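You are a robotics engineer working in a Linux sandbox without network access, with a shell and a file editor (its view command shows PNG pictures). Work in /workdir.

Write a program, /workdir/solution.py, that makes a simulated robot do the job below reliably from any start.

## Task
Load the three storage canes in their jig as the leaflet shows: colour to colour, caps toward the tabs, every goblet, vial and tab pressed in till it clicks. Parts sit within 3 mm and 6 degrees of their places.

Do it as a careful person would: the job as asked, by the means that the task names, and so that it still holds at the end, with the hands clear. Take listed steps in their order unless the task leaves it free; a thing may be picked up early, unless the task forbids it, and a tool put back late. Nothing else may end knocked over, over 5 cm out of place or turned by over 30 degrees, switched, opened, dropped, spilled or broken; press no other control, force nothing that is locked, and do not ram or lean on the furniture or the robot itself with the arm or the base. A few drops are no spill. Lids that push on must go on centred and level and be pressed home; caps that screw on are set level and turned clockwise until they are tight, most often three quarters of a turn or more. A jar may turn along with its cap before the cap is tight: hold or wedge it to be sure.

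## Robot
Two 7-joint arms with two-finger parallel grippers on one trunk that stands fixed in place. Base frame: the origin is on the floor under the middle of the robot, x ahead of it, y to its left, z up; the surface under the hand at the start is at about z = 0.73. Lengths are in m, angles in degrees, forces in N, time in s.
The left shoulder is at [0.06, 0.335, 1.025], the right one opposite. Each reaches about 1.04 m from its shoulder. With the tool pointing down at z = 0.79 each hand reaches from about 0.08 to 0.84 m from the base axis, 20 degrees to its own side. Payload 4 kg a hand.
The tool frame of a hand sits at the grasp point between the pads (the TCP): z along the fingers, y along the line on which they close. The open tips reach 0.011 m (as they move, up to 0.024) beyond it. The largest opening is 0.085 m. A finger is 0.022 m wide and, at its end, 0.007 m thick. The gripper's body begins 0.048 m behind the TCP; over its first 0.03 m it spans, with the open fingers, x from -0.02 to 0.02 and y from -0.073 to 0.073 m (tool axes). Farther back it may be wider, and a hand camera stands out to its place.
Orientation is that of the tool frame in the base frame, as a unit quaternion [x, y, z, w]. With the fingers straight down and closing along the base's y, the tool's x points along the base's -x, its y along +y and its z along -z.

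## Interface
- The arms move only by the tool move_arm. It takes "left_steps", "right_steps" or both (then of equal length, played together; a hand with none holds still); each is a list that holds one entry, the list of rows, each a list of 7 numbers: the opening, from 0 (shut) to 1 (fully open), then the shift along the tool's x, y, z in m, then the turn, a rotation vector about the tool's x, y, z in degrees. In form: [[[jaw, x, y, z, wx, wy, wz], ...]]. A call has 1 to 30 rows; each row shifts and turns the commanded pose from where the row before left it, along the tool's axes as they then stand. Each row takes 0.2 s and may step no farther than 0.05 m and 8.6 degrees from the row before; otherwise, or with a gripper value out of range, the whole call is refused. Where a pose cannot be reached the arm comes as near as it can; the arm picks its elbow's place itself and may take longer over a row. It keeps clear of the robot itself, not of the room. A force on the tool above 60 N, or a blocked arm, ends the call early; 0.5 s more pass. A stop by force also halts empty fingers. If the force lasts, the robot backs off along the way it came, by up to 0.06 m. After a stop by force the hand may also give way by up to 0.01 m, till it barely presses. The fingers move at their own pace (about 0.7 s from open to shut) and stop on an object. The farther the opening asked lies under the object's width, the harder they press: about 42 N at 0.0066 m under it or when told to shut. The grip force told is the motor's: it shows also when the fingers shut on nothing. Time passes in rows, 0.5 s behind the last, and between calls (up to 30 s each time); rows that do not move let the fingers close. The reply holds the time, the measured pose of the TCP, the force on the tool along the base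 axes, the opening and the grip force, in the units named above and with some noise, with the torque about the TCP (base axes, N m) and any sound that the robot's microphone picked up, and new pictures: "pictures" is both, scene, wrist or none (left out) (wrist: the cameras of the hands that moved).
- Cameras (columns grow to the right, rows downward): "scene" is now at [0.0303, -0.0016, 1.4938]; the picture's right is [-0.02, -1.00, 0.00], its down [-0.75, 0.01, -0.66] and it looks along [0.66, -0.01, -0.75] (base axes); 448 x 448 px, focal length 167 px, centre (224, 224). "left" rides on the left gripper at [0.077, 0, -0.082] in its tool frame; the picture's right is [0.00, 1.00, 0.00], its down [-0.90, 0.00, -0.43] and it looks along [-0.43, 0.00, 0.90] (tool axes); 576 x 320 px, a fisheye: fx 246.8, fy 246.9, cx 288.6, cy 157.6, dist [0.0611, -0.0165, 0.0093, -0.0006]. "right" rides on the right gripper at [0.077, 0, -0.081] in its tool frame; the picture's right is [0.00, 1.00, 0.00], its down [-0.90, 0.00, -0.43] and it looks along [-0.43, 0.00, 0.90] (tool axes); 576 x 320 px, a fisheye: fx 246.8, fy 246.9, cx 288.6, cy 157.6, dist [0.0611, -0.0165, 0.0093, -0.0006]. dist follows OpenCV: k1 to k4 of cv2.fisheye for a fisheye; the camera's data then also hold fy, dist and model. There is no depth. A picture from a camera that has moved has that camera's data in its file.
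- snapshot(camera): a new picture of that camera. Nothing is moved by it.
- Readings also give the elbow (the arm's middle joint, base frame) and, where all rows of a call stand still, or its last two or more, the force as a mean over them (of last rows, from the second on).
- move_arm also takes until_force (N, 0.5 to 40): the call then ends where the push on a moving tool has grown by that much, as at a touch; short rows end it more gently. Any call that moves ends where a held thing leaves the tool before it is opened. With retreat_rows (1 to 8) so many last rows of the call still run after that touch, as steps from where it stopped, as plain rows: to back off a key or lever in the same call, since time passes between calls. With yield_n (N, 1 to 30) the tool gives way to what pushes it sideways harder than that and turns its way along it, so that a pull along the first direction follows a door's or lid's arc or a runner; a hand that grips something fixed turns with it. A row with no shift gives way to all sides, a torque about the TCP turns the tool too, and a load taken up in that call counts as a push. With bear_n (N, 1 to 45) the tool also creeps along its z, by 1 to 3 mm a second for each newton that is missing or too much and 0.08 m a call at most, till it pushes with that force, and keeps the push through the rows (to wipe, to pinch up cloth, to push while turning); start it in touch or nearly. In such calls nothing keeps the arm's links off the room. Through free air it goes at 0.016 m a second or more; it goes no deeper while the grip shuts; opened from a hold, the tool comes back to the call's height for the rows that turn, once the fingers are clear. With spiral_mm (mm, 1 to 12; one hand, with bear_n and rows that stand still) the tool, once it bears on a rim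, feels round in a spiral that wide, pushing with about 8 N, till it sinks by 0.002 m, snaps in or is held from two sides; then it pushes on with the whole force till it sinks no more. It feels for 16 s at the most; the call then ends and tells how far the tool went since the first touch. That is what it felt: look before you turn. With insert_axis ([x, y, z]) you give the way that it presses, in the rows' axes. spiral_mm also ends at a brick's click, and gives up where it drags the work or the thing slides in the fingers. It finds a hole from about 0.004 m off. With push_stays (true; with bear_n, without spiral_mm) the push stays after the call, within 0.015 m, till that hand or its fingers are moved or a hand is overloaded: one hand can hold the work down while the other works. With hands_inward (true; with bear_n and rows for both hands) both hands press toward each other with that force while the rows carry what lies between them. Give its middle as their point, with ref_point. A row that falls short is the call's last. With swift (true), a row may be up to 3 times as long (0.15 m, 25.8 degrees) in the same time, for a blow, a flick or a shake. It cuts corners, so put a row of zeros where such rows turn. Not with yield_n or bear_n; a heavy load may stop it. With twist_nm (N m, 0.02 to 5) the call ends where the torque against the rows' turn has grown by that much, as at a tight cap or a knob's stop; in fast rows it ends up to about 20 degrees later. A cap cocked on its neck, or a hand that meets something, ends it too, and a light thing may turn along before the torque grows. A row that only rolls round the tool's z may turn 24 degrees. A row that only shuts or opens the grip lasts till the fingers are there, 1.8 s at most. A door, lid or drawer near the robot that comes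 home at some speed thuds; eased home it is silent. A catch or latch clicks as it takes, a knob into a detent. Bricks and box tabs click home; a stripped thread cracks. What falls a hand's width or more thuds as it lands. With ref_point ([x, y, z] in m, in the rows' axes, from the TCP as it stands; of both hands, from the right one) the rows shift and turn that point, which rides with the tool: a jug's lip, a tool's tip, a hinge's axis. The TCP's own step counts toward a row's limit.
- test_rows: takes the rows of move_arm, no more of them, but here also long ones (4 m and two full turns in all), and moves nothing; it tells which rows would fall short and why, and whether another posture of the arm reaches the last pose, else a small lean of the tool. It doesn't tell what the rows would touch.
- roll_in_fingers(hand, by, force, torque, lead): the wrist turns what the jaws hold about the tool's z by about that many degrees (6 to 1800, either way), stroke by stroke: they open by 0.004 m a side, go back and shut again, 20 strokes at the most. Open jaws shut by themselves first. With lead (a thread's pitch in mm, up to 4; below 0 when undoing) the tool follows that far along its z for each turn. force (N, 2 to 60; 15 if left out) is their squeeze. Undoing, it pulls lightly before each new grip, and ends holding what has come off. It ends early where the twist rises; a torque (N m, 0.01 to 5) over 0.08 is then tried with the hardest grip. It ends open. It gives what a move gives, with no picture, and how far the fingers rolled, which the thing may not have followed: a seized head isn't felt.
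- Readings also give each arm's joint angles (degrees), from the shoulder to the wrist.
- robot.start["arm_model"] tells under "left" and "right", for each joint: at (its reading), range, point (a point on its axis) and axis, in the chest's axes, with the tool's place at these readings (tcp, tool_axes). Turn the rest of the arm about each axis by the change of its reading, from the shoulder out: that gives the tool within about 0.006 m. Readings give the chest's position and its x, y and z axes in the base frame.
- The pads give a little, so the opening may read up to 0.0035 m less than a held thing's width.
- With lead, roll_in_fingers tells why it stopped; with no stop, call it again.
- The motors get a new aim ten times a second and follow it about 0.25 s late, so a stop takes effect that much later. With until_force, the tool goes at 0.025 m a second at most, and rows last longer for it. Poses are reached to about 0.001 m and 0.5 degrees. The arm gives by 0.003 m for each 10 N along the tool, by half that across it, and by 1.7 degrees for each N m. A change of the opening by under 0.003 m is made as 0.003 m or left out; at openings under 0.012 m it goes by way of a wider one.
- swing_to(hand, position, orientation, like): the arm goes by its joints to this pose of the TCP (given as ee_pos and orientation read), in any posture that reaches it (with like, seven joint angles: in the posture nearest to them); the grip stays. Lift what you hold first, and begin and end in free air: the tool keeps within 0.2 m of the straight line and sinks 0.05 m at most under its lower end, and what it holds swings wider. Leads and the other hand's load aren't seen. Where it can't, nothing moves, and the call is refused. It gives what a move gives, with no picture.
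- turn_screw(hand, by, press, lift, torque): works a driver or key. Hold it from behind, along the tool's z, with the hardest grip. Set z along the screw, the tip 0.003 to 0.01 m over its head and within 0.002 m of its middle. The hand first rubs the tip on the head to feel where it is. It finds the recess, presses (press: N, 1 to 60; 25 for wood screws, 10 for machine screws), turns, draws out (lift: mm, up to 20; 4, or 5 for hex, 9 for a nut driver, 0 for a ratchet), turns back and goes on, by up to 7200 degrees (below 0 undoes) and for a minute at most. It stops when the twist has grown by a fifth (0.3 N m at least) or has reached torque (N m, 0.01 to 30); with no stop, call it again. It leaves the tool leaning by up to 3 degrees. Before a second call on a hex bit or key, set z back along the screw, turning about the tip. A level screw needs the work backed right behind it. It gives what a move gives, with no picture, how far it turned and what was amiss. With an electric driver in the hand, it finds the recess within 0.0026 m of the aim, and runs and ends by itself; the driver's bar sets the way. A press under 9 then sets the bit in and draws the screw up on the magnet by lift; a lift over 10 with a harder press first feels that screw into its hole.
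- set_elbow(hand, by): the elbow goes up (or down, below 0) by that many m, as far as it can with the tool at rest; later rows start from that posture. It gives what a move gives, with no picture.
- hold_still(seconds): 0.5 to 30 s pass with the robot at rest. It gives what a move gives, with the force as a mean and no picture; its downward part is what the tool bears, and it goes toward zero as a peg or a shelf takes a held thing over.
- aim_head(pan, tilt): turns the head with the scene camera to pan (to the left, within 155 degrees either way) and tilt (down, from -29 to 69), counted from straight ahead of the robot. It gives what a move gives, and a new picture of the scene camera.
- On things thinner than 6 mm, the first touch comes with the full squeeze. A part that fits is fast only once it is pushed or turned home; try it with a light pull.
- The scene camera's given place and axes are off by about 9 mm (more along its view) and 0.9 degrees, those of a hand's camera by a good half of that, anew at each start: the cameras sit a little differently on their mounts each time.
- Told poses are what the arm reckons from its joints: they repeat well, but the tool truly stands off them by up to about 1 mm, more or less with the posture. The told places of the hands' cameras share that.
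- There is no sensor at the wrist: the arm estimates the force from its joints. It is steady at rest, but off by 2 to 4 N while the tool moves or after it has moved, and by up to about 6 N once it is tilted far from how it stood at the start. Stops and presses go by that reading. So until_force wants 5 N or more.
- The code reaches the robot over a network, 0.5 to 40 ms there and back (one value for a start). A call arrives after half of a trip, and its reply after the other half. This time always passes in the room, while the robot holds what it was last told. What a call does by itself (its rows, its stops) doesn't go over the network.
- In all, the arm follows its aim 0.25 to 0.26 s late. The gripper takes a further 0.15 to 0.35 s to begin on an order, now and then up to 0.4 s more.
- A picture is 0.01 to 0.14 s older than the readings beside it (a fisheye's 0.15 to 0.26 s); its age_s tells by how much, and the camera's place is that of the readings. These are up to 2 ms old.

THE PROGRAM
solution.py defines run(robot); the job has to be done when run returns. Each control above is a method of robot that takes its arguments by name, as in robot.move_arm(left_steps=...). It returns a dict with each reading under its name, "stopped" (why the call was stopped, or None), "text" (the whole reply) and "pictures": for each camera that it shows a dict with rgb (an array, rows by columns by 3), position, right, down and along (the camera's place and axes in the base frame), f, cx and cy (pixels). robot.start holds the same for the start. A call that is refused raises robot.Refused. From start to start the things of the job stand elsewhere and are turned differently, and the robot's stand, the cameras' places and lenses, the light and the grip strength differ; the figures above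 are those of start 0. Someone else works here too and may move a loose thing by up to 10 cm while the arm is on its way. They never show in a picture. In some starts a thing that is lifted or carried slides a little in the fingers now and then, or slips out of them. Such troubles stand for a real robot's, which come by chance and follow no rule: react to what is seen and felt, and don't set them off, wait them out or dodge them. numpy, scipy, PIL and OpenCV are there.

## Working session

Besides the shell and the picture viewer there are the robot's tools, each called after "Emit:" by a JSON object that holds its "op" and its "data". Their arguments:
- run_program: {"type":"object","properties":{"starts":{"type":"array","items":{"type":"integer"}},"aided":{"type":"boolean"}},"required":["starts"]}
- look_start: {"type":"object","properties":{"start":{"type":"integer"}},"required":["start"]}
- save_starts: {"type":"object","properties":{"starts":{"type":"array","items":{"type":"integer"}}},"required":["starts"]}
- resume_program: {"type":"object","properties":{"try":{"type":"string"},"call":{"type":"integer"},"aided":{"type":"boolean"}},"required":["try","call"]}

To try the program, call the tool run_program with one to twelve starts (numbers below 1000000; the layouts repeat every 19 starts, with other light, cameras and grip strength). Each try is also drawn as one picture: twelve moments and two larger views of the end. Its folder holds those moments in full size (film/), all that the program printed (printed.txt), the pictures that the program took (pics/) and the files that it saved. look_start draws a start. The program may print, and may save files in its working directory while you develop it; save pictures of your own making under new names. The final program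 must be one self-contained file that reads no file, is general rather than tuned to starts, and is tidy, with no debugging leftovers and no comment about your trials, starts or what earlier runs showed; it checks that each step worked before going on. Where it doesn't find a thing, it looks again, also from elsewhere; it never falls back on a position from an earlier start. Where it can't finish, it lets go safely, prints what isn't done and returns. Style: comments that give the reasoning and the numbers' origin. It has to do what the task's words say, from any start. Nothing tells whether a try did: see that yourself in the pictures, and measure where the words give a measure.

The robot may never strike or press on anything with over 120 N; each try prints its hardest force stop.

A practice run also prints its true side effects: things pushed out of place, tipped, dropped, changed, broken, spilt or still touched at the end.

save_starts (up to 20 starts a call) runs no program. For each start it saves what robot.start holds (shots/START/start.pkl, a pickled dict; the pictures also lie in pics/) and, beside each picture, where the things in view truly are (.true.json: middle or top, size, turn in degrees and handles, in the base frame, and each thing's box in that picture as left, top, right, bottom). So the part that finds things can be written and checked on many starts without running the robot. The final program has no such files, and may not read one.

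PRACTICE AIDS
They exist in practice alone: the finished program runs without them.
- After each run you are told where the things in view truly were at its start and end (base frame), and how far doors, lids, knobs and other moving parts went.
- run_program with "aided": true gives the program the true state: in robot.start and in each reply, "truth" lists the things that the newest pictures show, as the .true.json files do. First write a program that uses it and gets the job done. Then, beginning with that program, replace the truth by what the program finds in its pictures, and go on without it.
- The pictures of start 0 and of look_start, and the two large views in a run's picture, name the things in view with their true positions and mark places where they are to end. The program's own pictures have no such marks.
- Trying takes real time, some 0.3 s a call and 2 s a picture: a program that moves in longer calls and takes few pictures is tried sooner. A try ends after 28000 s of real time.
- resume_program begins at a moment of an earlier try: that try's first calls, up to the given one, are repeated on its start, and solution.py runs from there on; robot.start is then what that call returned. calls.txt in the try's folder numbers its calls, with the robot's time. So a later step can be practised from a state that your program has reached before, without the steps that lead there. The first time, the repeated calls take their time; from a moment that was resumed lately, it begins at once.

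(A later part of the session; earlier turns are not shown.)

```bash
cd /workdir && cat dev/src/c_models.py dev/src/d_vision.py
```

```text
# All sizes below are in mm and were measured in close pictures of the hand cameras.
# The jig's frame: origin on the bench under its middle, x along the rails toward
# "TABS THIS END", y away from the robot.
RAIL_Y = {RED: -46, BLUE: 0, GREEN: 46}
RAIL_TOP, PLATE_TOP = 18, 8
CLIPS = (-120, -56, -23, 29, 81)    # along a cane, from its middle
STRIP = 2                           # thickness of a cane's strip
RADIUS = 6.2                        # of goblets and vials


def tube(x, colour):
    """A length of goblet or vial, along x."""
    angles = np.linspace(0, 2 * np.pi, 20, endpoint=False)
    return Solid([(end, RADIUS * math.cos(a), RADIUS * math.sin(a)) for end in x for a in angles],
                 colour, rims=True)


def pocket(end, y, colour):
    """One of a rail's two end blocks: a back wall and two cheeks, all with lead-in slopes."""
    back = [(145.6, PLATE_TOP), (145.6, 21.8), (148.7, 25.3), (157.6, 25.3), (157.6, PLATE_TOP)]
    solids = [Solid([(end * x, y + side, z) for x, z in back for side in (-10.3, 10.3)], colour)]
    cheek = [(6.4, PLATE_TOP), (6.4, 21.8), (9, 25.3), (10.3, 25.3), (10.3, PLATE_TOP)]
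    for side in (-1, 1):
        solids.append(Solid([(end * x, y + side * w, z) for w, z in cheek for x in (139.5, 147)],
                            colour))
    return solids


def jig_shape():
    solids = [box((-172, 172), (-75, 75), (0, PLATE_TOP), OTHER)]
    for colour, y in RAIL_Y.items():
        solids.append(box((-145.6, 145.6), (y - 6.3, y + 6.3), (PLATE_TOP, RAIL_TOP), DARK))
        solids += pocket(-1, y, colour) + pocket(1, y, colour)
    return Shape(solids, 2 * MM)


def cane_shape(colour):
    """Origin under the strip's middle, x toward the blade, z up between the clips."""
    solids = [box((-145, 145), (-6, 6), (0, STRIP), colour),
              box((-138.3, -137), (-6, 6), (STRIP, 12), colour),      # the goblet's foot rest
              box((130, 132.4), (-3.7, 3.7), (STRIP, 11), colour)]    # the blade for the tab
    for x, side in itertools.product(CLIPS, (-1, 1)):
        solids.append(box((x - 5, x + 5), (side * 6.7, side * 8.2), (0, 12.8), colour))
    return Shape(solids, 2 * MM)


def goblet_shape(colour):
    """Origin in the middle, x toward the white cap."""
    return Shape([tube((-47.5, 35), colour), tube((35, 47.5), OTHER)])


def vial_shape(colour):
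    """Origin in the middle, x toward the coloured cap; a pink band lies near the foot."""
    return Shape([tube((10.5, 23), colour), tube((-13.6, 10.5), OTHER),
                  tube((-19.6, -13.6), PINK), tube((-23, -19.6), OTHER)])


def tab_shape(colour):
    """Origin in the middle, x along the cane, z from the slot to the white label."""
    return Shape([box((-6, 6), (-8, 8), (-8.5, 8.5), colour),
                  box((-5, 5), (-6.5, 6.5), (8.5, 8.7), OTHER, rims=True)], 1 * MM)


def pale_topped(x, y, z):
    """A block of a tray: its top is pale and its sides lie in shade."""
    return [box(x, y, (z[0], z[1] - 0.1), OTHER), box(x, y, (z[1] - 0.1, z[1]), PALE, rims=True)]


def tray_shape(half_x, half_y, cradles, half_length, posts):
    """A plate with cradles: each a ridge along y with two posts at its left end."""
    solids = pale_topped((-half_x, half_x), (-half_y, half_y), (0, 4))
    for x, y in cradles:
        solids += pale_topped((x - 4, x + 4), (y - half_length, y + half_length), (4, 12))
        solids += [box((x + side * 6.7, x + side * 10), (y + posts - 3, y + posts + 3), (4, 20.5), OTHER)
                   for side in (-1, 1)]
    return Shape(solids, 2 * MM)


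JIG = jig_shape()
# The vials' tray, the goblets' tray and the canes' rack stand loose and are only in the way.
TRAYS = (tray_shape(108, 70, [(x, 36) for x in range(-88, 89, 44)]
                    + [(x, -36) for x in range(-88, 45, 44)], 16, 12.5),
         tray_shape(64, 62, [(-44, 0), (0, 0), (44, 0)], 36, 32),
         Shape(pale_topped((-50, 50), (-75, 75), (0, 4)) + pale_topped((-56.5, 56.5), (75, 87), (0, 12))
               + pale_topped((-56.5, 56.5), (-87, -75), (0, 12)), 2 * MM))
SHAPES = {(kind, colour): build(colour) for colour in COLOURS
          for kind, build in (("cane", cane_shape), ("goblet", goblet_shape),
                              ("vial", vial_shape), ("tab", tab_shape))}


def fingertip(opening):
    """How far the tips reach past the TCP: 57 mm links swing them back as they open."""
    return 0.0242 - 0.0525 * (1 - math.sqrt(1 - ((opening / 2 - 0.0047) / 0.057) ** 2))


@functools.lru_cache(maxsize=None)
def gripper_shape(opening_mm):
    """Fingers and palm in the tool's frame: what the hand's own camera sees of it."""
    half, tip = opening_mm / 2, fingertip(opening_mm * MM) / MM
    solids = [box((-20, 20), (-40, 40), (-100, -48), OTHER)]
    for side in (-1, 1):
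        links = [(half + 1, tip - 37), (half + 14, tip - 37), (half + 33, tip - 44),
                 (65 + half / 4, -64 - half / 3), (62 + half / 4, -75 - half / 3), (5, -92)]
        solids += [box((-11, 11), (side * half, side * (half + 7.2)), (tip - 38, tip), OTHER),
                   box((-11, 11), (side * half, side * (half + 13.5)), (tip - 40, tip - 6.3), OTHER),
                   Solid([(x, side * y, z) for y, z in links for x in (-19, 19)], OTHER)]
    return Shape(solids, 6 * MM)


# Behind the gripper: its coupling, the hand camera with its bracket, and the wrist.
WRIST = Shape([box((-58, 42), (-42, 42), (-135, -80), OTHER),
               box((40, 102), (-28, 28), (-125, -72), OTHER),
               box((-48, 88), (-48, 48), (-190, -125), OTHER),
               box((-50, 50), (-50, 50), (-300, -190), OTHER)], 12 * MM)


def leaflet(foot, y):
    """A leaflet on its stand, 310 mm long and leaning back by 29 degrees, with the room under it."""
    outline = [(foot, 0), (foot + 150, 275), (450, 275), (450, 0)]
    return Solid([(x, side, z) for x, z in outline for side in y], PRINTED)


# The fixed surroundings, from the jig's middle along the base's axes: two walls, this job's
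# leaflet, and beyond the yellow line the neighbour's leaflet and rig.
FURNITURE = Shape([box((-1500, 1500), (-900, -457), (-700, 1500), OTHER),
                   box((450, 900), (-900, 1500), (-700, 1500), OTHER),
                   leaflet(230, (-212, 212)), leaflet(165, (525, 1100)),
                   box((-125, 130), (580, 1100), (0, 190), OTHER)])
BENCH = Shape([box((-360, 450), (-430, 1100), (-30, 0), OTHER)])
# The bench's blue name plate, and the neighbour's small things just beyond the yellow line.
ODDMENTS = Shape([box((-348, -313), (-102, 102), (0, 0.3), BLUE),
                  box((-114, -60), (378, 414), (0, 22), OTHER),
                  box((-114, -40), (440, 467), (0, 20), OTHER),
                  box((-114, -38), (493, 547), (0, 24), RED),
                  box((-13, 17), (392, 422), (0, 22), OTHER),
                  box((55, 91), (392, 428), (0, 20), OTHER),
                  box((64, 92), (460, 488), (0, 17), BLUE),
                  box((-1, 25), (455, 481), (0, 58), RED),
                  box((-14, 115), (517, 575), (0, 15), PINK)], 3 * MM)
# Loose things stand no taller than this; a travelling hand keeps above it.
CLUTTER = Shape([box((-400, 450), (-460, 1100), (-50, 45), OTHER),
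                 box((-130, 130), (375, 600), (0, 60), OTHER)])
BENCH_LOW, BENCH_HIGH = np.array([-0.37, -0.46]), np.array([0.42, 0.56])    # where parts can lie

# ---------------------------------------------------------------- cameras

BENCH_GREY = np.array([131, 134, 133])     # the bench's median colour over many cameras


class Camera:
    """What has been learnt of one hand's camera: its true seat on the mount and its colour cast.

    The two arms reckon the same place up to 2 mm apart; base turns this arm's poses into common ones.
    """

    def __init__(self, picture, tool):
        self.mount = inverse(tool) @ told_place(picture)
        self.base, self.error = np.eye(4), np.eye(4)
        self.gain = np.ones(3, np.float32)


def told_place(picture):
    axes = np.column_stack([picture["right"], picture["down"], picture["along"]])
    return pose(picture["position"], Rotation.from_matrix(axes).as_matrix())


def likeness(rgb, colour):
    """How much pixels look like a colour, 0 to 1, whether in shade or in a highlight."""
    r, g, b = rgb[..., 0], rgb[..., 1], rgb[..., 2]
    total = r + g + b + 40
    if colour == RED:
        return ramp((r - np.maximum(g, b)) / total, 0.10, 0.20)
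    if colour == GREEN:
        return ramp(np.minimum((g - r) / total, 2.5 * (g - b) / total), 0.05, 0.14)
    if colour == BLUE:
        return ramp(np.minimum((b - r) / total, 2.5 * (b - g) / total), 0.08, 0.17)
    if colour == PINK:
        return (ramp((r - g) / total, 0.025, 0.07) * ramp((b - g) / total, -0.04, -0.015)
                * ramp((r - g) / total, 0.28, 0.18))
    if colour == PALE:      # the trays, half again as bright as the bench, on a row of pixels
        return ramp(total / total.max(-1, keepdims=True), 0.76, 0.92)
    return ramp(total, 420, 260)


class View:
    """One fisheye picture with the pose from which it was taken."""

    def __init__(self, picture, camera, opening):
        self.picture, self.camera, self.opening = picture, camera, opening
        self.told = told_place(picture)
        self.focal = np.array([picture["f"], picture["fy"]])
        self.middle = np.array([picture["cx"], picture["cy"]])

    @property
    def tool(self):
        return self.camera.base @ self.told @ inverse(self.camera.mount)

    @property
    def place(self):
        return self.camera.base @ self.told @ self.camera.error

    @property
    def eye(self):
        return self.place[:3, 3]

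    @property
    def fingers(self):
        return gripper_shape(round(self.opening / MM)), self.tool

    def rgb(self):
        return self.picture["rgb"].astype(np.float32) * self.camera.gain

    def _stretch(self, angle):
        return 1 + np.polyval(np.append(self.picture["dist"][::-1], 0), angle * angle)

    def project(self, points):
        local = apply(inverse(self.place), points)
        radius = np.hypot(local[..., 0], local[..., 1]) + 1e-12
        angle = np.arctan2(radius, local[..., 2])
        scale = angle * self._stretch(np.minimum(angle, 1.5)) / radius
        return self.middle + self.focal * local[..., :2] * scale[..., None]

    def rays(self, pixels):
        flat = (pixels - self.middle) / self.focal
        radius = np.linalg.norm(flat, axis=-1) + 1e-12
        angle = radius
        for _ in range(6):
            angle = radius / self._stretch(np.minimum(angle, 1.5))
        local = np.concatenate([flat * (np.sin(angle) / radius)[..., None],
                                np.cos(angle)[..., None]], -1)
        return local @ self.place[:3, :3].T

    def on_level(self, pixels, height):
        """Where the rays of pixels meet a level plane."""
        rays = self.rays(pixels)
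        return self.eye + rays * ((height - self.eye[2]) / np.minimum(rays[..., 2:], -1e-3))

    def within(self, pixels, margin=3):
        """Pixels inside the frame and inside the lens's circle, some 275 px in radius."""
        rows, columns = self.picture["rgb"].shape[:2]
        return ((pixels.min(-1) >= margin) & (pixels[..., 0] < columns - margin)
                & (pixels[..., 1] < rows - margin)
                & (np.linalg.norm(pixels - self.middle, axis=-1) < 275 - margin))

    def sees(self, points, scene=()):
        """Which points lie in the picture, behind neither the fingers nor the given scene."""
        flat = points.reshape(-1, 3)
        free = cast([self.fingers, *scene], self.eye, unit(flat - self.eye))[1] < 0
        return (free & self.within(self.project(flat))).reshape(points.shape[:-1])

    def sample(self, pixels, image=None):
        """Interpolated values of the picture, or of a map of its size, at pixels."""
        image = self.rgb if image is None else image
        flat = pixels.reshape(-1, 2).astype(np.float32)
        padded = np.resize(flat, (len(flat) // 1024 + 1, 1024, 2))      # remap limits a row's length
        values = cv2.remap(image, padded, None, cv2.INTER_LINEAR)
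        return values.reshape(-1, *image.shape[2:])[:len(flat)].reshape(
            pixels.shape[:-1] + image.shape[2:])

    def colours_at(self, points):
        return self.sample(self.project(points))


# ---------------------------------------------------------------- fitting shapes to pictures

def outline(view, shape, frame, scene):
    """Where a shape should show colour edges: points, pixels, outward normals, inner colours."""
    points, tangents, first, second, rim = shape.edge_samples
    sight = apply(inverse(frame), view.eye) - points
    keep = rim | (((first * sight).sum(1) > 0) != ((second * sight).sum(1) > 0))
    points, tangents = apply(frame, points[keep]), tangents[keep] @ frame[:3, :3].T
    pixels = view.project(points)
    step = view.project(points + 1e-4 * tangents) - pixels
    normals = unit(step)[:, ::-1] * (1, -1)
    keep = view.within(pixels, 5)
    points, pixels, normals = points[keep], pixels[keep], normals[keep]

    # An edge counts where the model has one colour for 2 px on one side and another on the other.
    probes = pixels[:, None] + np.array([-2, -0.4, 0.4, 2])[:, None] * normals[:, None]
    colour, owner = (a.reshape(-1, 4) for a in cast([(shape, frame), view.fingers, *scene],
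                                                    view.eye, view.rays(probes).reshape(-1, 3)))
    colour = np.minimum(colour, OTHER)
    rank = np.where(owner == 0, colour, NOTHING)
    flip = rank[:, 2] < rank[:, 1]
    inner = np.minimum(rank[:, 1], rank[:, 2])
    keep = ((colour[:, 0] == colour[:, 1]) & (colour[:, 2] == colour[:, 3])
            & (colour[:, 1] != colour[:, 2]) & (inner < OTHER) & (owner != 1).all(1))
    normals[flip] *= -1
    return points[keep], pixels[keep], normals[keep], inner[keep]


def find_edges(view, pixels, normals, colours, reach):
    """How far along its normal each expected edge truly lies (px), and whether it was found."""
    offsets = np.arange(-reach - 2, reach + 2.1, 0.5)
    line = pixels[:, None] + offsets[:, None] * normals[:, None]
    sideways = normals[:, None, ::-1] * (1, -1)
    profile = sum(view.sample(line + k * sideways) for k in (-0.8, 0, 0.8)) / 3
    like = np.zeros(profile.shape[:2])
    for colour in np.unique(colours):
        like[colours == colour] = likeness(profile[colours == colour], colour)

    # The colour tells which edge it is; the steepest change of the picture tells where it is.
    slope = np.linalg.norm(profile[:, 2:] - profile[:, :-2], axis=2)
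    before, here, after = slope[:, 2:-4], slope[:, 3:-3], slope[:, 4:-2]
    contrast = np.maximum(like[:, :-8], like[:, 1:-7]) - like[:, 8:]
    offsets = offsets[4:-4]
    merit = np.sqrt(here) * contrast * np.exp(-0.5 * (offsets / reach) ** 2)
    merit[(here < before) | (here < after) | (contrast < 0.3)] = 0
    best = merit.argmax(1)
    rows = np.arange(len(best))
    a, b, c = before[rows, best], here[rows, best], after[rows, best]
    peak = np.clip((c - a) / (2 * (2 * b - a - c) + 1e-6), -0.5, 0.5)
    return offsets[best] + 0.5 * peak, merit[rows, best] > 0


def edge_equations(view, shape, frame, scene, reach):
    """Found edge points, the pixel shift per metre of each, their misses, and the number sought."""
    points, pixels, normals, colours = outline(view, shape, frame, scene)
    if not len(points):
        return points, points, np.zeros(0), 0
    miss, found = find_edges(view, pixels, normals, colours, reach)
    gradient = np.stack([((view.project(points + 1e-5 * axis) - pixels) * normals).sum(1) / 1e-5
                         for axis in (X, Y, Z)], 1)
    return points[found], gradient[found], miss[found], len(points)


def motion_jacobian(points, gradient, frame):
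    """Pixel shifts for a small shift and turn (m, rad) of points about a frame, in its axes."""
    return np.hstack([gradient @ frame[:3, :3],
                      np.cross(points - frame[:3, 3], gradient) @ frame[:3, :3]])


def nudge(step):
    return pose(step[:3], Rotation.from_rotvec(step[3:6]).as_matrix())


def spread(mm, degrees):
    """Standard deviations of a pose along and about its own axes, in m and rad."""
    return np.concatenate([np.broadcast_to(mm, 3) * MM, np.radians(np.broadcast_to(degrees, 3))])


def robust_solve(jacobian, miss, sigma, moved, reach):
    """Least squares in which stray edges fade out; sigma ties the sum of steps to the start."""
    step = np.zeros(len(sigma))
    for scale in np.geomspace(max(reach / 2, 0.5), max(reach / 6, 0.35), 5):
        # Neighbouring samples share their errors, so each counts as if good to 1 px only.
        weight = 1 / (1 + ((miss - jacobian @ step) / scale) ** 2) ** 2
        step = np.linalg.solve(jacobian.T @ (jacobian * weight[:, None]) + np.diag(sigma ** -2.0),
                               jacobian.T @ (weight * miss) - moved / sigma ** 2)
    return step


def fit(shape, frame, views, sigma, scene=(), reaches=(8, 5, 3, 2), about=None):
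    """Moves a shape till its outline lies on the views' edges; also gives the share that do.

    sigma tells how far it may move along and about its own axes, or those of the given pose.
    """
    moved, quality = np.zeros(6), 0.0
    pivot = np.eye(4) if about is None else inverse(frame) @ about
    for reach in reaches:
        equations = [edge_equations(view, shape, frame, scene, reach) for view in views]
        points, gradient, miss = (np.concatenate([e[k] for e in equations]) for k in range(3))
        if len(miss) < 8:
            return frame, 0.0
        jacobian = motion_jacobian(points, gradient, frame @ pivot)
        step = robust_solve(jacobian, miss, sigma, moved, reach)
        frame, moved = frame @ pivot @ nudge(step) @ inverse(pivot), moved + step
        quality = np.exp(-0.5 * ((miss - jacobian @ step) / 0.8) ** 2).sum() / sum(
            e[3] for e in equations)
    return frame, quality


def fit_jig_and_camera(camera, jig, views):
    """Fits the jig's place and the camera's seat together, from views turned different ways."""
    sigma = np.concatenate([spread((20, 20, 0.01), (0.01, 0.01, 5)), spread(8, 1)])
    moved, quality, camera.error = np.zeros(12), 0.0, np.eye(4)
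    for reach in (16, 14, 10, 7, 5, 3, 3):
        rows, misses, sought = [], [], 0
        for view in views:
            points, gradient, miss, count = edge_equations(view, JIG, jig, (), reach)
            rows.append(np.hstack([motion_jacobian(points, gradient, jig),
                                   -motion_jacobian(points, gradient, view.place)]))
            misses.append(miss)
            sought += count
        jacobian, miss = np.vstack(rows), np.concatenate(misses)
        step = robust_solve(jacobian, miss, sigma, moved, reach)
        jig, camera.error = jig @ nudge(step[:6]), camera.error @ nudge(step[6:])
        moved += step
        quality = (np.abs(miss - jacobian @ step) < 1.5).sum() / max(sought, 1)
    return quality, jig, camera.error


def calibrate(camera, jig, views):
    """The jig's pose once the camera is fitted to it; None if the two don't agree.

    Rails repeat every 46 mm and a rough pose may be 20 mm off, so the fit starts from several
    places. A true fit has over 0.65 of the edges in place, a false one under 0.5.
    """
    # The bench is some 3/4 of each picture: its grey sets the white balance and the brightness.
    pixels = np.vstack([view.picture["rgb"][20:200:4, 80:500:4].reshape(-1, 3) for view in views])
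    camera.gain = (BENCH_GREY / np.median(pixels, 0)).astype(np.float32)
    fits = []
    for x, y in itertools.product((0, 14 * MM, -14 * MM), repeat=2):
        fits.append(fit_jig_and_camera(camera, jig @ pose((x, y, 0)), views))
        if fits[-1][0] > 0.65:
            break
    quality, jig, camera.error = max(fits, key=lambda result: result[0])
    return jig if quality > 0.5 else None
```

```bash
cd /workdir && cat dev/src/e_arm.py
```

```text
# ---------------------------------------------------------------- the arms

# Shoulders from the task; link lengths from the joints' points in robot.start["arm_model"].
SHOULDER = {"left": np.array([0.06, 0.335, 1.025]), "right": np.array([0.06, -0.335, 1.025])}
UPPER_ARM, FOREARM, HAND = 0.4208, 0.3143, 0.3095
JOINT_SIGNS = {"left": np.array([-1, 1, 1, 1, 1, 1, 1]), "right": np.array([1, 1, -1, 1, -1, 1, -1])}
# Some degrees inside the joints' ranges, and clear of a straight elbow or wrist.
JOINT_LOW = np.array([-168, 3, -168, 25, -168, 18, -168])
JOINT_HIGH = np.array([168, 120, 168, 140, 168, 112, 168])
FULL_OPENING = 0.085
NO_LOAD = np.zeros((0, 3))
DOWN = pose(axes=np.diag([-1.0, 1.0, -1.0]))    # fingers down, the camera on the robot's side


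def about_z(angle):
    c, s = math.cos(angle), math.sin(angle)
    return np.array([[c, -s, 0], [s, c, 0], [0, 0, 1]])


def about_y(angle):
    c, s = math.cos(angle), math.sin(angle)
    return np.array([[c, 0, s], [0, 1, 0], [-s, 0, c]])


def joints_for(side, tool, swivel):
    """Joint angles for a tool pose, the elbow swung inward from upright; None out of reach."""
    wrist = tool[:3, 3] - HAND * tool[:3, 2] - SHOULDER[side]
    span = np.linalg.norm(wrist)
    if not 0.2 < span < UPPER_ARM + FOREARM:
        return None
    ahead = wrist / span
    up = unit(Z - ahead * ahead[2])
    inward = np.cross(up, ahead) * (1 if side == "right" else -1)
    cosine = (UPPER_ARM ** 2 + span ** 2 - FOREARM ** 2) / (2 * UPPER_ARM * span)
    swivel = math.radians(swivel)
    links = [cosine * ahead
             + math.sqrt(1 - cosine ** 2) * (math.cos(swivel) * up + math.sin(swivel) * inward)]
    links += [unit(wrist - UPPER_ARM * links[0]), tool[:3, 2]]

    # Each pair of joints, a roll and a bend, points the next link.
    axes, angles = np.eye(3), []
    for link in links:
        x, y, z = link @ axes
        angles += [math.atan2(y, x), math.acos(min(1.0, max(-1.0, z)))]
        axes = axes @ about_z(angles[-2]) @ about_y(angles[-1])
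    x, y, _ = -tool[:3, 0] @ axes
    joints = np.degrees([*angles, math.atan2(y, x)]) * JOINT_SIGNS[side]
    return joints if ((JOINT_LOW < joints) & (joints < JOINT_HIGH)).all() else None


def links_at(side, joints):
    """Elbow, wrist and tool pose at these joint angles."""
    angles = np.radians(joints * JOINT_SIGNS[side])
    axes, points = np.eye(3), [SHOULDER[side]]
    for k, length in enumerate((UPPER_ARM, FOREARM, HAND)):
        axes = axes @ about_z(angles[2 * k]) @ about_y(angles[2 * k + 1])
        points.append(points[-1] + length * axes[:, 2])
    return points[1], points[2], pose(points[3], axes @ about_z(angles[6] + math.pi))


def blend(start, end, share):
    """The pose a share of the way from one pose to another."""
    rotation = Rotation.from_matrix(start[:3, :3].T @ end[:3, :3]).as_rotvec()
    return pose(start[:3, 3] + share * (end[:3, 3] - start[:3, 3]),
                start[:3, :3] @ Rotation.from_rotvec(share * rotation).as_matrix())


@functools.lru_cache(maxsize=None)
def hand_points(opening_mm):
    return np.vstack([gripper_shape(opening_mm).skin, WRIST.skin])


class Room:
    """Keeps the arms off the furniture, which stands fixed round the jig."""

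    def __init__(self, jig):
        self.origin = jig[:3, 3]

    def clear(self, side, joints, points, margin, travelling):
        """Whether the links, and points that ride with the tool, are free at these angles."""
        elbow, wrist, tool = links_at(side, joints)
        # The housings of elbow and wrist stand about 70 mm out from the links' lines.
        if FURNITURE.depth(np.array([elbow, wrist]) - self.origin).min() < 0.062 + 2 * margin:
            return False
        riding = apply(tool, points) - self.origin
        return (FURNITURE.depth(riding).min() > margin
                and not (travelling and CLUTTER.depth(riding).min() < 0))

    def posture(self, side, tool, points, travelling=False, margin=10 * MM):
        """Joint angles that reach a pose freely, the elbow a little inward if it can; or None."""
        for swivel in (15, 30, 0, 45):
            joints = joints_for(side, tool, swivel)
            if joints is not None and self.clear(side, joints, points, margin, travelling):
                return joints
        return None

    def route(self, side, start, end, points):
        """Postures to pass between two others, drawn up toward a high one as little as will do."""
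        high = joints_for(side, laid((0.42, SHOULDER[side][1] / 3, 1.02), 180) @ DOWN, 15)

        def drawn(joints, share):
            return joints + share * (high - joints) * (np.arange(7) < 6)

        def free(a, b):
            count = int(np.abs(b - a).max() / 4) + 4
            return all(self.clear(side, a + (b - a) * k / count, points, 5 * MM, True)
                       for k in range(1, count))

        routes = [[]]
        for share in (0.1, 0.2, 0.4, 0.7, 1):
            routes += [[drawn((start + end) / 2, share)], [drawn(start, share), drawn(end, share)]]
        for vias in routes:
            if all(map(free, [start, *vias], [*vias, end])):
                return [*vias, end]
        return None


class Arm:
    """One arm with its gripper and camera. Rows are relative, so it keeps the commanded pose."""

    def __init__(self, robot, side):
        self.robot, self.side, self.reading = robot, side, robot.start
        self.camera = Camera(robot.start["pictures"][side], self.told)
        self.aim, self.jaw, self.sounds = self.told, FULL_OPENING, ""

    def read(self, name):
        return np.array(self.reading[f"{self.side}_{name}"], float)

    def note(self, reading):
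        self.reading = reading
        self.sounds += reading["text"].partition("heard:")[2].partition("\n")[0]

    @property
    def told(self):
        return pose(self.read("ee_pos"), Rotation.from_quat(self.read("orientation")).as_matrix())

    @property
    def tool(self):
        return self.camera.base @ self.told

    @property
    def joints(self):
        return self.read("joint angles")

    @property
    def width(self):
        return float(self.read("width"))

    @property
    def force(self):
        mean = self.reading.get(f"{self.side}_mean force")
        return self.read("force") if mean is None else np.array(mean)

    @property
    def clicked(self):
        """Whether a part has snapped in, and not popped out again, since sounds were last cleared."""
        return self.sounds.rfind("snap") > self.sounds.rfind("pop")

    def move(self, target, step=0.03, rest=0, **options):
        """Goes straight to a pose and waits for rest rows. Tells whether nothing stopped it."""
        start = self.aim
        count = math.ceil(max(np.linalg.norm(target[:3, 3] - start[:3, 3]) / step,
                              turn_between(start, target) / 8) - 1e-6)
        poses = [blend(start, target, min(1, k / max(count, 1))) for k in range(count + rest + 1)]
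        rows = []
        for before, after in zip(poses, poses[1:]):
            change = inverse(before) @ after
            rotation = Rotation.from_matrix(change[:3, :3]).as_rotvec(degrees=True)
            rows.append([self.jaw / FULL_OPENING, *change[:3, 3].round(7).tolist(),
                         *rotation.round(5).tolist()])
        for first in range(0, len(rows), 30):
            self.note(self.robot.move_arm(**{f"{self.side}_steps": [rows[first:first + 30]]}, **options))
            if self.reading["stopped"]:
                self.aim = self.tool
                return False
        self.aim = poses[-1]
        return True

    def move_by(self, offset, **options):
        return self.move(shifted(self.aim, offset), **options)

    def set_jaw(self, opening):
        if 0 < abs(opening - self.jaw) < 4 * MM:    # the jaws don't make changes under 3 mm
            self.set_jaw(opening + 10 * MM)
        self.jaw = float(opening)
        self.move(self.aim, rest=1)

    def swing(self, joints, splits=2):
        """Goes by the joints to a posture; a swing that is refused as too wide is halved."""
        target = links_at(self.side, joints)[2]
        try:
            self.note(self.robot.swing_to(
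                hand=self.side, position=target[:3, 3].tolist(), like=joints.tolist(),
                orientation=Rotation.from_matrix(target[:3, :3]).as_quat().tolist()))
        except self.robot.Refused:
            return (splits > 0 and self.swing((self.joints + joints) / 2, splits - 1)
                    and self.swing(joints, splits - 1))
        self.aim = self.tool if self.reading["stopped"] else self.camera.base @ target
        return not self.reading["stopped"]

    def travel(self, room, target, load=NO_LOAD):
        """Goes high over the bench to a pose, with a load given by points in the tool's frame."""
        points = np.vstack([hand_points(round(self.width / MM)), load])
        end = room.posture(self.side, target, points)
        route = None if end is None else room.route(self.side, self.joints, end, points)
        return route is not None and all(map(self.swing, route))

    def look(self):
        """A picture, after a rest: pictures lag by up to 0.26 s and the arm by as much."""
        self.move(self.aim, rest=1)
        picture = self.robot.snapshot(camera=self.side)["pictures"][self.side]
        return View(picture, self.camera, self.width)
```

```bash
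cd /workdir && cat dev/src/g_grasps.py
```

```text
# ---------------------------------------------------------------- planning grasps
# Costs are rough marks for the risk of a move: 0 for a grasp in the open, 4 for a second handling.

PAD = 11 * MM               # half a finger's width
LEAST_GAP = 0.8 * MM        # about the error of a fitted pose
RELEASE = 10 * MM           # by which the jaws open to let a seated part go


class Obstacles:
    """A scene as a hand from above meets it: all below a thing counts as that thing."""

    def __init__(self, scene):
        self.planes, boxes = [], []
        for shape, frame in scene:
            for solid in shape.solids:
                planes, corners = solid.planes @ inverse(frame), apply(frame, solid.corners)
                planes = planes[planes[:, 2] > -0.3]
                # A gap above a surface counts threefold: a touch from above is felt and harmless.
                self.planes.append(planes * (1 + 2 * planes[:, 2:3] ** 4))
                boxes.append((corners.min(0) - Z, corners.max(0)))
        self.low, self.high = np.array(boxes).transpose(1, 0, 2)

    def clearance(self, points, limit=5 * MM):
        """How near each row of points comes to anything, up to a limit."""
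        flat = points.reshape(-1, 3)
        gaps = np.full(len(flat), limit)
        low, high = self.low - limit, self.high + limit
        for k in np.flatnonzero(((low < flat.max(0)) & (high > flat.min(0))).all(1)):
            near = np.flatnonzero(flat[:, 2] < high[k, 2])
            for axis in (0, 1):
                near = near[(flat[near, axis] > low[k, axis]) & (flat[near, axis] < high[k, axis])]
            depth = (self.planes[k][:, :3] @ flat[near].T + self.planes[k][:, 3:]).max(0)
            gaps[near] = np.minimum(gaps[near], depth)
        return gaps.reshape(points.shape[:-1]).min(-1)

    def cost(self, points):
        gap = self.clearance(points)
        return np.where(gap < LEAST_GAP, np.inf, 3 * ramp(gap, 4 * MM, LEAST_GAP) ** 2)


@functools.lru_cache(maxsize=None)
def finger_sweep(width, opening):
    """Points in the tool's frame on the undersides of all that the fingers cross as they shut."""
    inner, outer, across = width / 2, opening / 2, np.linspace(-PAD, PAD, 9)
    points = [(x, y, 0) for x in across for y in np.linspace(inner, outer + 7.2 * MM, 7)]
    points += [(x, outer + y * MM, -6.3 * MM) for x in across for y in (10.5, 13.5)]
    points += [(x, y, z * MM) for x in (-PAD, PAD) for z in (-6.3, -13, -21, -30)
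               for y in np.linspace(inner, outer + 13.5 * MM, 5)]
    points = np.array(points) + fingertip(width) * Z
    return np.vstack([points, points * (1, -1, 1)])


def hand_body(opening):
    """Points of the hand behind its pads."""
    points = hand_points(round(opening / MM))
    return points[points[:, 2] < -12 * MM]


# A way to pinch a part, in its frame and in mm: a pose between the two contacts with y along the
# closing line and z pointing into the part; the part's width there; points that the pads should
# cover and how many make a full hold; the pads' shifts along x and depths along z to try; its
# cost; whether the part can be seated when held so.
Pinch = collections.namedtuple("Pinch", "frame width contacts full offsets dips cost seats")
# The tool's pose as the jaws start to shut, and its pose in the part's frame once they have.
Grasp = collections.namedtuple("Grasp", "cost tool grip width opening seats")


def pinch_frame(point, closing, down):
    return pose(np.array(point) * MM, np.column_stack([np.cross(closing, down), closing, down]))


def patch(xs, zs):
    return np.array([(x, 0, z) for x in xs for z in zs]) * MM


def lowest(up, *axes):
    """Of some axes and their opposites, the one that points down most."""
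    return max([sign * axis for axis in axes for sign in (1, -1)], key=lambda axis: -axis @ up)


def tube_pinches(part, up):
    half = round(part.shape.corners[:, 0].max() / MM)
    offsets = np.linspace(-half, half, 15).round()
    level = unit(np.cross(up, X))
    down = np.cross(level, X)
    for roll in (0, 10, -10, 20, -20, 30, -30):
        yield Pinch(turn(X, roll) @ pinch_frame((0, 0, 0), level, down), 2 * RADIUS,
                    patch(range(-half, half + 1), [0]), 19, offsets, (4.5, 3, 1.8),
                    (roll / 22) ** 2, True)
    if part.kind == "vial":     # it also fits between the jaws end to end, up to 25 degrees askew
        for skew in (0, 8, -8, 16, -16, 25, -25):
            c, s = math.cos(math.radians(skew)), math.sin(math.radians(skew))
            spots = np.array([-1, 1]) * (half * abs(s) - RADIUS * c) if skew else range(-4, 5, 2)
            yield Pinch(pinch_frame((0, 0, 0), c * X + s * level, down),
                        round(2 * half * c + 2 * RADIUS * abs(s)), patch(spots, [0]), len(spots),
                        range(-10, 11, 2), (4.5, 3, 1.8), 1 + (skew / 25) ** 2, False)


def tab_pinches(part, up):
    size = np.array([12, 16, 17])
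    for k, closing in enumerate(np.eye(3)):
        frame = pinch_frame((0, 0, 0), closing, lowest(up, *np.delete(np.eye(3), k, 0)))
        face = (np.abs(frame[:3, [0, 2]]).T @ size - 2) / 2
        yield Pinch(frame, size[k], patch(*(np.linspace(-h, h, 5) for h in face)), 14,
                    range(-10, 11, 2), (5, 3.5, 2, 0, -2), 0, k == 1)


def cane_pinches(part, up):
    """Across a pair of clips, or along a clip: held so, the cane can be rolled upright."""
    for x in CLIPS[1:]:
        cost = (x / 65) ** 2        # the cane's weight twists a grip away from its middle
        yield Pinch(pinch_frame((x, 0, 6.4), Y, lowest(up, Z)), 16.4,
                    patch((-4, 0, 4), range(-6, 7, 2)), 15, (0, 5, -5), (7, 5, 2, -1, -2.5), cost, True)
        for down in (-Z, Y, -Y):
            frame = pinch_frame((x, 0, 6.4), X, down)
            clips = np.array([(x, y, z) for y in (-7.5, 7.5) for z in np.arange(0.5, 13, 1.5)]) * MM
            yield Pinch(frame, 10, apply(inverse(frame), clips), 10, range(-15, 16, 3),
                        (7, 4, 2, 0, -3), cost + 0.3, True)


PINCHES = {"cane": cane_pinches, "goblet": tube_pinches, "vial": tube_pinches, "tab": tab_pinches}
# The room left beside a part for either finger, in mm, and its cost.
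SLACKS = np.array([(6, 6, 0), (4, 4, 0.2), (2.5, 2.5, 0.8), (1.3, 1.3, 2.2), (2, 6, 1), (6, 2, 1),
                   (1.2, 4, 2), (4, 1.2, 2), (1.2, 10, 2.5), (10, 1.2, 2.5)])


def grasps_at(part, pinch, lean, obstacles):
    """The grasps along one pinch at one lean that hold the part and leave the fingers free."""
    width, tilt = pinch.width * MM, turn(Y, lean)
    openings = width + SLACKS[:, :2].sum(1) * MM
    asides = np.outer(SLACKS[:, 0] - SLACKS[:, 1], Y) * MM / 2
    sweeps = np.array([finger_sweep(width, opening) for opening in openings]) + asides[:, None]
    held = []
    for offset, dip in itertools.product(pinch.offsets, pinch.dips):
        # The pads' lowest corner goes as deep as the dip.
        tips = pose((offset * MM, 0, dip * MM - PAD * abs(tilt[2, 0]))) @ tilt
        x, _, z = apply(inverse(tips), pinch.contacts).T
        hold = min(1, ramp(np.minimum(PAD - np.abs(x), -z), 0, 3 * MM).sum() / pinch.full)
        if hold > 0.2:
            held.append((5 * (1 - hold) ** 2 + (offset / 40) ** 2, pinch.seats and hold > 0.5,
                         pinch.frame @ tips @ pose(-fingertip(width) * Z)))
    if not held:
        return
    costs = obstacles.cost(np.array([apply(part.frame @ grip, sweeps) for *_, grip in held]))
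    for (cost, seats, grip), options in zip(held, costs + SLACKS[:, 2]):
        k = options.argmin()
        tool = part.frame @ grip @ pose(asides[k])
        # A grasp like one that has failed is likely to fail again.
        cost += options[k] + sum(3 for failed in part.failures
                                 if abs(failed[:3, 1] @ tool[:3, 1]) > 0.97
                                 and np.linalg.norm(failed[:3, 3] - tool[:3, 3]) < 7 * MM)
        if cost < np.inf:
            for flip in (np.eye(4), turn(Z, 180)):
                yield Grasp(cost, tool @ flip, grip @ flip, width, openings[k], seats)


def free_grasps(part, obstacles):
    """All grasps of a part as it lies, the cheapest first; dear ones are worked out on demand."""
    groups, waiting = [], []
    for pinch, lean in itertools.product(PINCHES[part.kind](part, part.frame[2, :3]),
                                         range(-50, 51, 10)):
        axes = (part.frame @ pinch.frame @ turn(Y, lean))[:3, :3]
        slant = angle_between(axes[:, 2], -Z)
        if slant < 52 and abs(axes[2, 1]) < 0.65:
            groups.append((pinch.cost + (slant / 45) ** 2, pinch, lean))
    for least, pinch, lean in [*sorted(groups, key=lambda group: group[0]), (np.inf, None, 0)]:
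        waiting.sort(key=lambda grasp: -grasp.cost)
        while waiting and waiting[-1].cost <= least:
            yield waiting.pop()
        if pinch:
            waiting += [grasp._replace(cost=grasp.cost + least)
                        for grasp in grasps_at(part, pinch, lean, obstacles)]


def hover_over(tool, points):
    """The pose above another at which the given points of the tool clear all loose things."""
    return shifted(tool, Z * max(0.02, BENCH_Z + 0.07 - apply(tool, points)[:, 2].min()))


def backed_off(tool, distance=0.03):
    return tool @ pose(-distance * Z)


def free_spots(origin, scene, part):
    """Free places on the bench before the jig, within reach of both arms; the roomiest first."""
    grid = level_grid((-0.26, -0.16), (-0.11, 0.21), 0.02, 0).reshape(-1, 3) + origin
    things = np.vstack([apply(frame, shape.skin) for shape, frame in scene
                        if shape not in (BENCH, FURNITURE, ODDMENTS)])
    length = part.shape.corners[:, 0].max()
    line = np.outer(np.linspace(-length, length, 25), Y)
    room = cKDTree(things[:, :2]).query((grid[:, None] + line)[..., :2])[0].min(1)
    merit = np.minimum(room, 0.06) - 0.1 * np.linalg.norm(grid[:, :2] - (0.45, -0.03), axis=1)
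    spots = []
    for k in np.argsort(-merit):
        if room[k] > 0.02 and all(np.linalg.norm(grid[k, :2] - spot) > 0.05 for spot in spots):
            spots.append(grid[k, :2])
    return spots[:3]


# A handling: who takes a part how, and the part's pose when it is let go, in its seat or not.
Plan = collections.namedtuple("Plan", "cost side grasp end seated")
# The tool's poses at the start and finish of a drag, and the part's pose after it.
Drag = collections.namedtuple("Drag", "cost side start finish end")


class Planner:
    """Plans one handling of a part: into its seat if it can be, else to a better place.

    Without a seat, the part is only to be put out of the way.
    """

    def __init__(self, room, scene, part, seat):
        self.room, self.obstacles, self.part, self.seat = room, Obstacles(scene), part, seat
        self.spots = free_spots(room.origin, scene, part)
        self.out_of_reach = set()

    def reaches(self, side, tool, opening, load=NO_LOAD):
        """Whether an arm can go down to a pose from above, with the rest of the hand free."""
        key = side, *tool[:3, 1:3].round(1).flat, *tool[:3, 3].round(2)
        if key not in self.out_of_reach:
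            points = np.vstack([hand_points(round(opening / MM)), load])
            if (self.room.posture(side, tool, points, margin=3 * MM) is not None
                    and self.room.posture(side, hover_over(backed_off(tool), points), points) is not None
                    and self.obstacles.clearance(apply(tool, hand_body(opening))) > 4 * MM):
                return True
            self.out_of_reach.add(key)
        return False

    def into_seat(self, side, grasp):
        """The cost and the part's pose for seating it, or None. A tube may go in at any roll."""
        if self.seat is None or not grasp.seats:
            return None
        ends = [self.seat, self.seat @ turn(Z, 180)] if self.part.kind == "tab" else [self.seat]
        if self.part.kind in ("goblet", "vial"):
            level = -math.degrees(math.atan(grasp.grip[2, 1] / (grasp.grip[1, 1] + 1e-9)))
            level += 180 * ((turn(X, level) @ grasp.grip)[2, 2] > 0)
            ends = [self.seat @ turn(X, level + roll) for roll in (0, 7, -7, 14, -14)]
        for end in ends:
            tool = end @ grasp.grip
            slant = angle_between(tool[:3, 2], -Z)
            if slant < (36 if self.part.kind == "cane" else 23):
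                cost = self.obstacles.cost(apply(tool, finger_sweep(grasp.width, grasp.width + RELEASE)))
                if cost < np.inf and self.reaches(side, tool, grasp.width + RELEASE, self.load(grasp)):
                    return cost + (slant / 18) ** 2, end
        return None

    def load(self, grasp):
        return apply(inverse(grasp.grip), self.part.shape.corners)

    def tipped(self):
        """Orientations to let the part go in, each with the cost of what is then still to do.

        A hand leans 55 degrees at most. From 20 degrees short of a face, a tab or cane drops onto
        that face; one that lies upside down gets there by way of its side.
        """
        axes = pose(axes=self.part.frame[:3, :3])
        if self.part.kind in ("goblet", "vial"):
            level = laid((0, 0, 0), heading(axes[:3, 0])) @ inverse(along((0, 0, 0), axes[:3, 0])) @ axes
            return [(level @ turn(X, roll), abs(roll) / 30) for roll in (0, 10, -10, 20, -20)]
        off = angle_between(axes[:3, 2], Z)
        upright = turn(unit(np.cross(axes[:3, 2], Z)), off) @ axes
        if off > 150:
            upright = laid((0, 0, 0), heading(axes[:3, 0]))
        pivots = [X] if self.part.kind == "cane" else [X, Y]
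        rolls = [(0, 0), (8, 0.3), (15, 0.5), (20, 0.8)]
        if off > 115:
            rolls += [(90, 4), (98, 4.3), (105, 4.5), (112, 5)]
        ways = [(upright @ turn(pivot, sign * roll), cost)
                for roll, cost in rolls for pivot in pivots for sign in (1, -1)]
        return ways + [(axes, 5 + 4 * (off > 115))] * (off > 20)

    def onto_bench(self, side, grasp):
        """The cost and the part's pose for laying it on a free spot, turned for its next handling."""
        part = self.part
        sweep = apply(grasp.grip, finger_sweep(grasp.width, grasp.opening))
        for axes, cost in self.tipped:
            slant = angle_between(axes[:3, :3] @ grasp.grip[:3, 2], -Z)
            rest = -(part.shape.corners @ axes[2, :3]).min()
            fall = max(0, -(sweep @ axes[2, :3]).min() - rest + 0.5 * MM)     # if the fingers land first
            if fall > 3 * MM or slant > 55.5:
                continue
            # Lengthwise like the seats; a tab that is still to be tipped with its label to the right.
            lying = part.kind == "tab" and 45 < angle_between(axes[:3, 2], Z) < 135
            now = heading(axes[:3, 2 if lying else 0])
            extras = (0, 180) if part.kind == "cane" else (0, 45, -45, 180, 90, -90)
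            for extra, spot in itertools.product(extras, self.spots):
                end = laid((*spot, BENCH_Z + rest + fall), -90 + extra - now) @ axes
                if self.reaches(side, end @ grasp.grip, grasp.opening, self.load(grasp)):
                    awkward = 0 if part.kind == "tab" and not lying else abs(extra) / 90
                    return 4 + cost + fall / MM / 2 + awkward + (slant / 70) ** 2, end
        return None

    def best(self, sides):
        """The cheapest plan, or None; of two arms, the first is preferred."""
        best = Plan(np.inf, None, None, None, False)
        upright = self.part.kind in ("goblet", "vial") or self.part.frame[2, 2] > 0.1
        least = 0 if self.seat is not None and upright else 4
        for grasp in free_grasps(self.part, self.obstacles):
            if grasp.cost + least >= best.cost:
                break
            for rank, side in enumerate(sides):
                cost = grasp.cost + 0.7 * rank
                if cost + least >= best.cost or not self.reaches(side, grasp.tool, grasp.opening):
                    continue
                result = self.into_seat(side, grasp)
                seated = result is not None
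                if not seated and cost + 4 < best.cost:
                    result = self.onto_bench(side, grasp)
                if result and cost + result[0] < best.cost:
                    best = Plan(cost + result[0], side, grasp, result[1], seated)
        return best if best.grasp else None

    def drag(self, sides):
        """For a part hemmed in: the best way for shut fingertips to press on its top and move it.

        A tube that is moved sideways rolls, and so goes half as far as the fingers.
        """
        part, best = self.part, None
        level = laid(part.frame[:3, 3], heading(part.frame[:3, 1]) - 90)
        skin = apply(part.frame, part.shape.skin)
        tips = finger_sweep(0.0, 0.0)
        rolls = part.kind in ("goblet", "vial")
        for x, y in ((0, 7), (0, -7), (0, 10), (0, -10), (0, 15), (0, -15),
                     (15, 0), (-15, 0), (30, 0), (-30, 0)):
            shift = level[:3, :3] @ (x, y, 0) * MM
            # Raised a little, the part is clear of what it lies on, and meets only what bars its way.
            if min(self.obstacles.clearance(skin + share * shift + 2 * MM * Z) for share in (0.5, 1)) < 0:
                continue
            moved = Part(part.kind, part.colour, shifted(part.frame, shift))
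            grasp = next(free_grasps(moved, self.obstacles), None)
            cost = math.hypot(x, y) / 10 + (x != 0) + (grasp.cost if grasp else np.inf)
            if cost >= (best.cost if best else np.inf):
                continue
            lead = shift / 2 if rolls and y else np.zeros(3)
            half = part.shape.corners[:, 0].max()
            for share, yaw, side in itertools.product((0, 0.35, -0.35, 0.7, -0.7), (90, -90, 0, 180), sides):
                spot = apply(part.frame, share * half * X)
                spot[2] = skin[np.linalg.norm((skin - spot)[:, :2], axis=1) < PAD, 2].max() + fingertip(0.0)
                start = shifted(pose(spot, level[:3, :3]), -lead) @ turn(Z, yaw) @ DOWN
                finish = shifted(start, shift + 2 * lead)
                if all(self.obstacles.clearance(apply(tool, tips)) > LEAST_GAP
                       and self.reaches(side, tool, 0.0) for tool in (start, finish)):
                    best = Drag(cost, side, start, finish, moved.frame)
                    break
        return best
```

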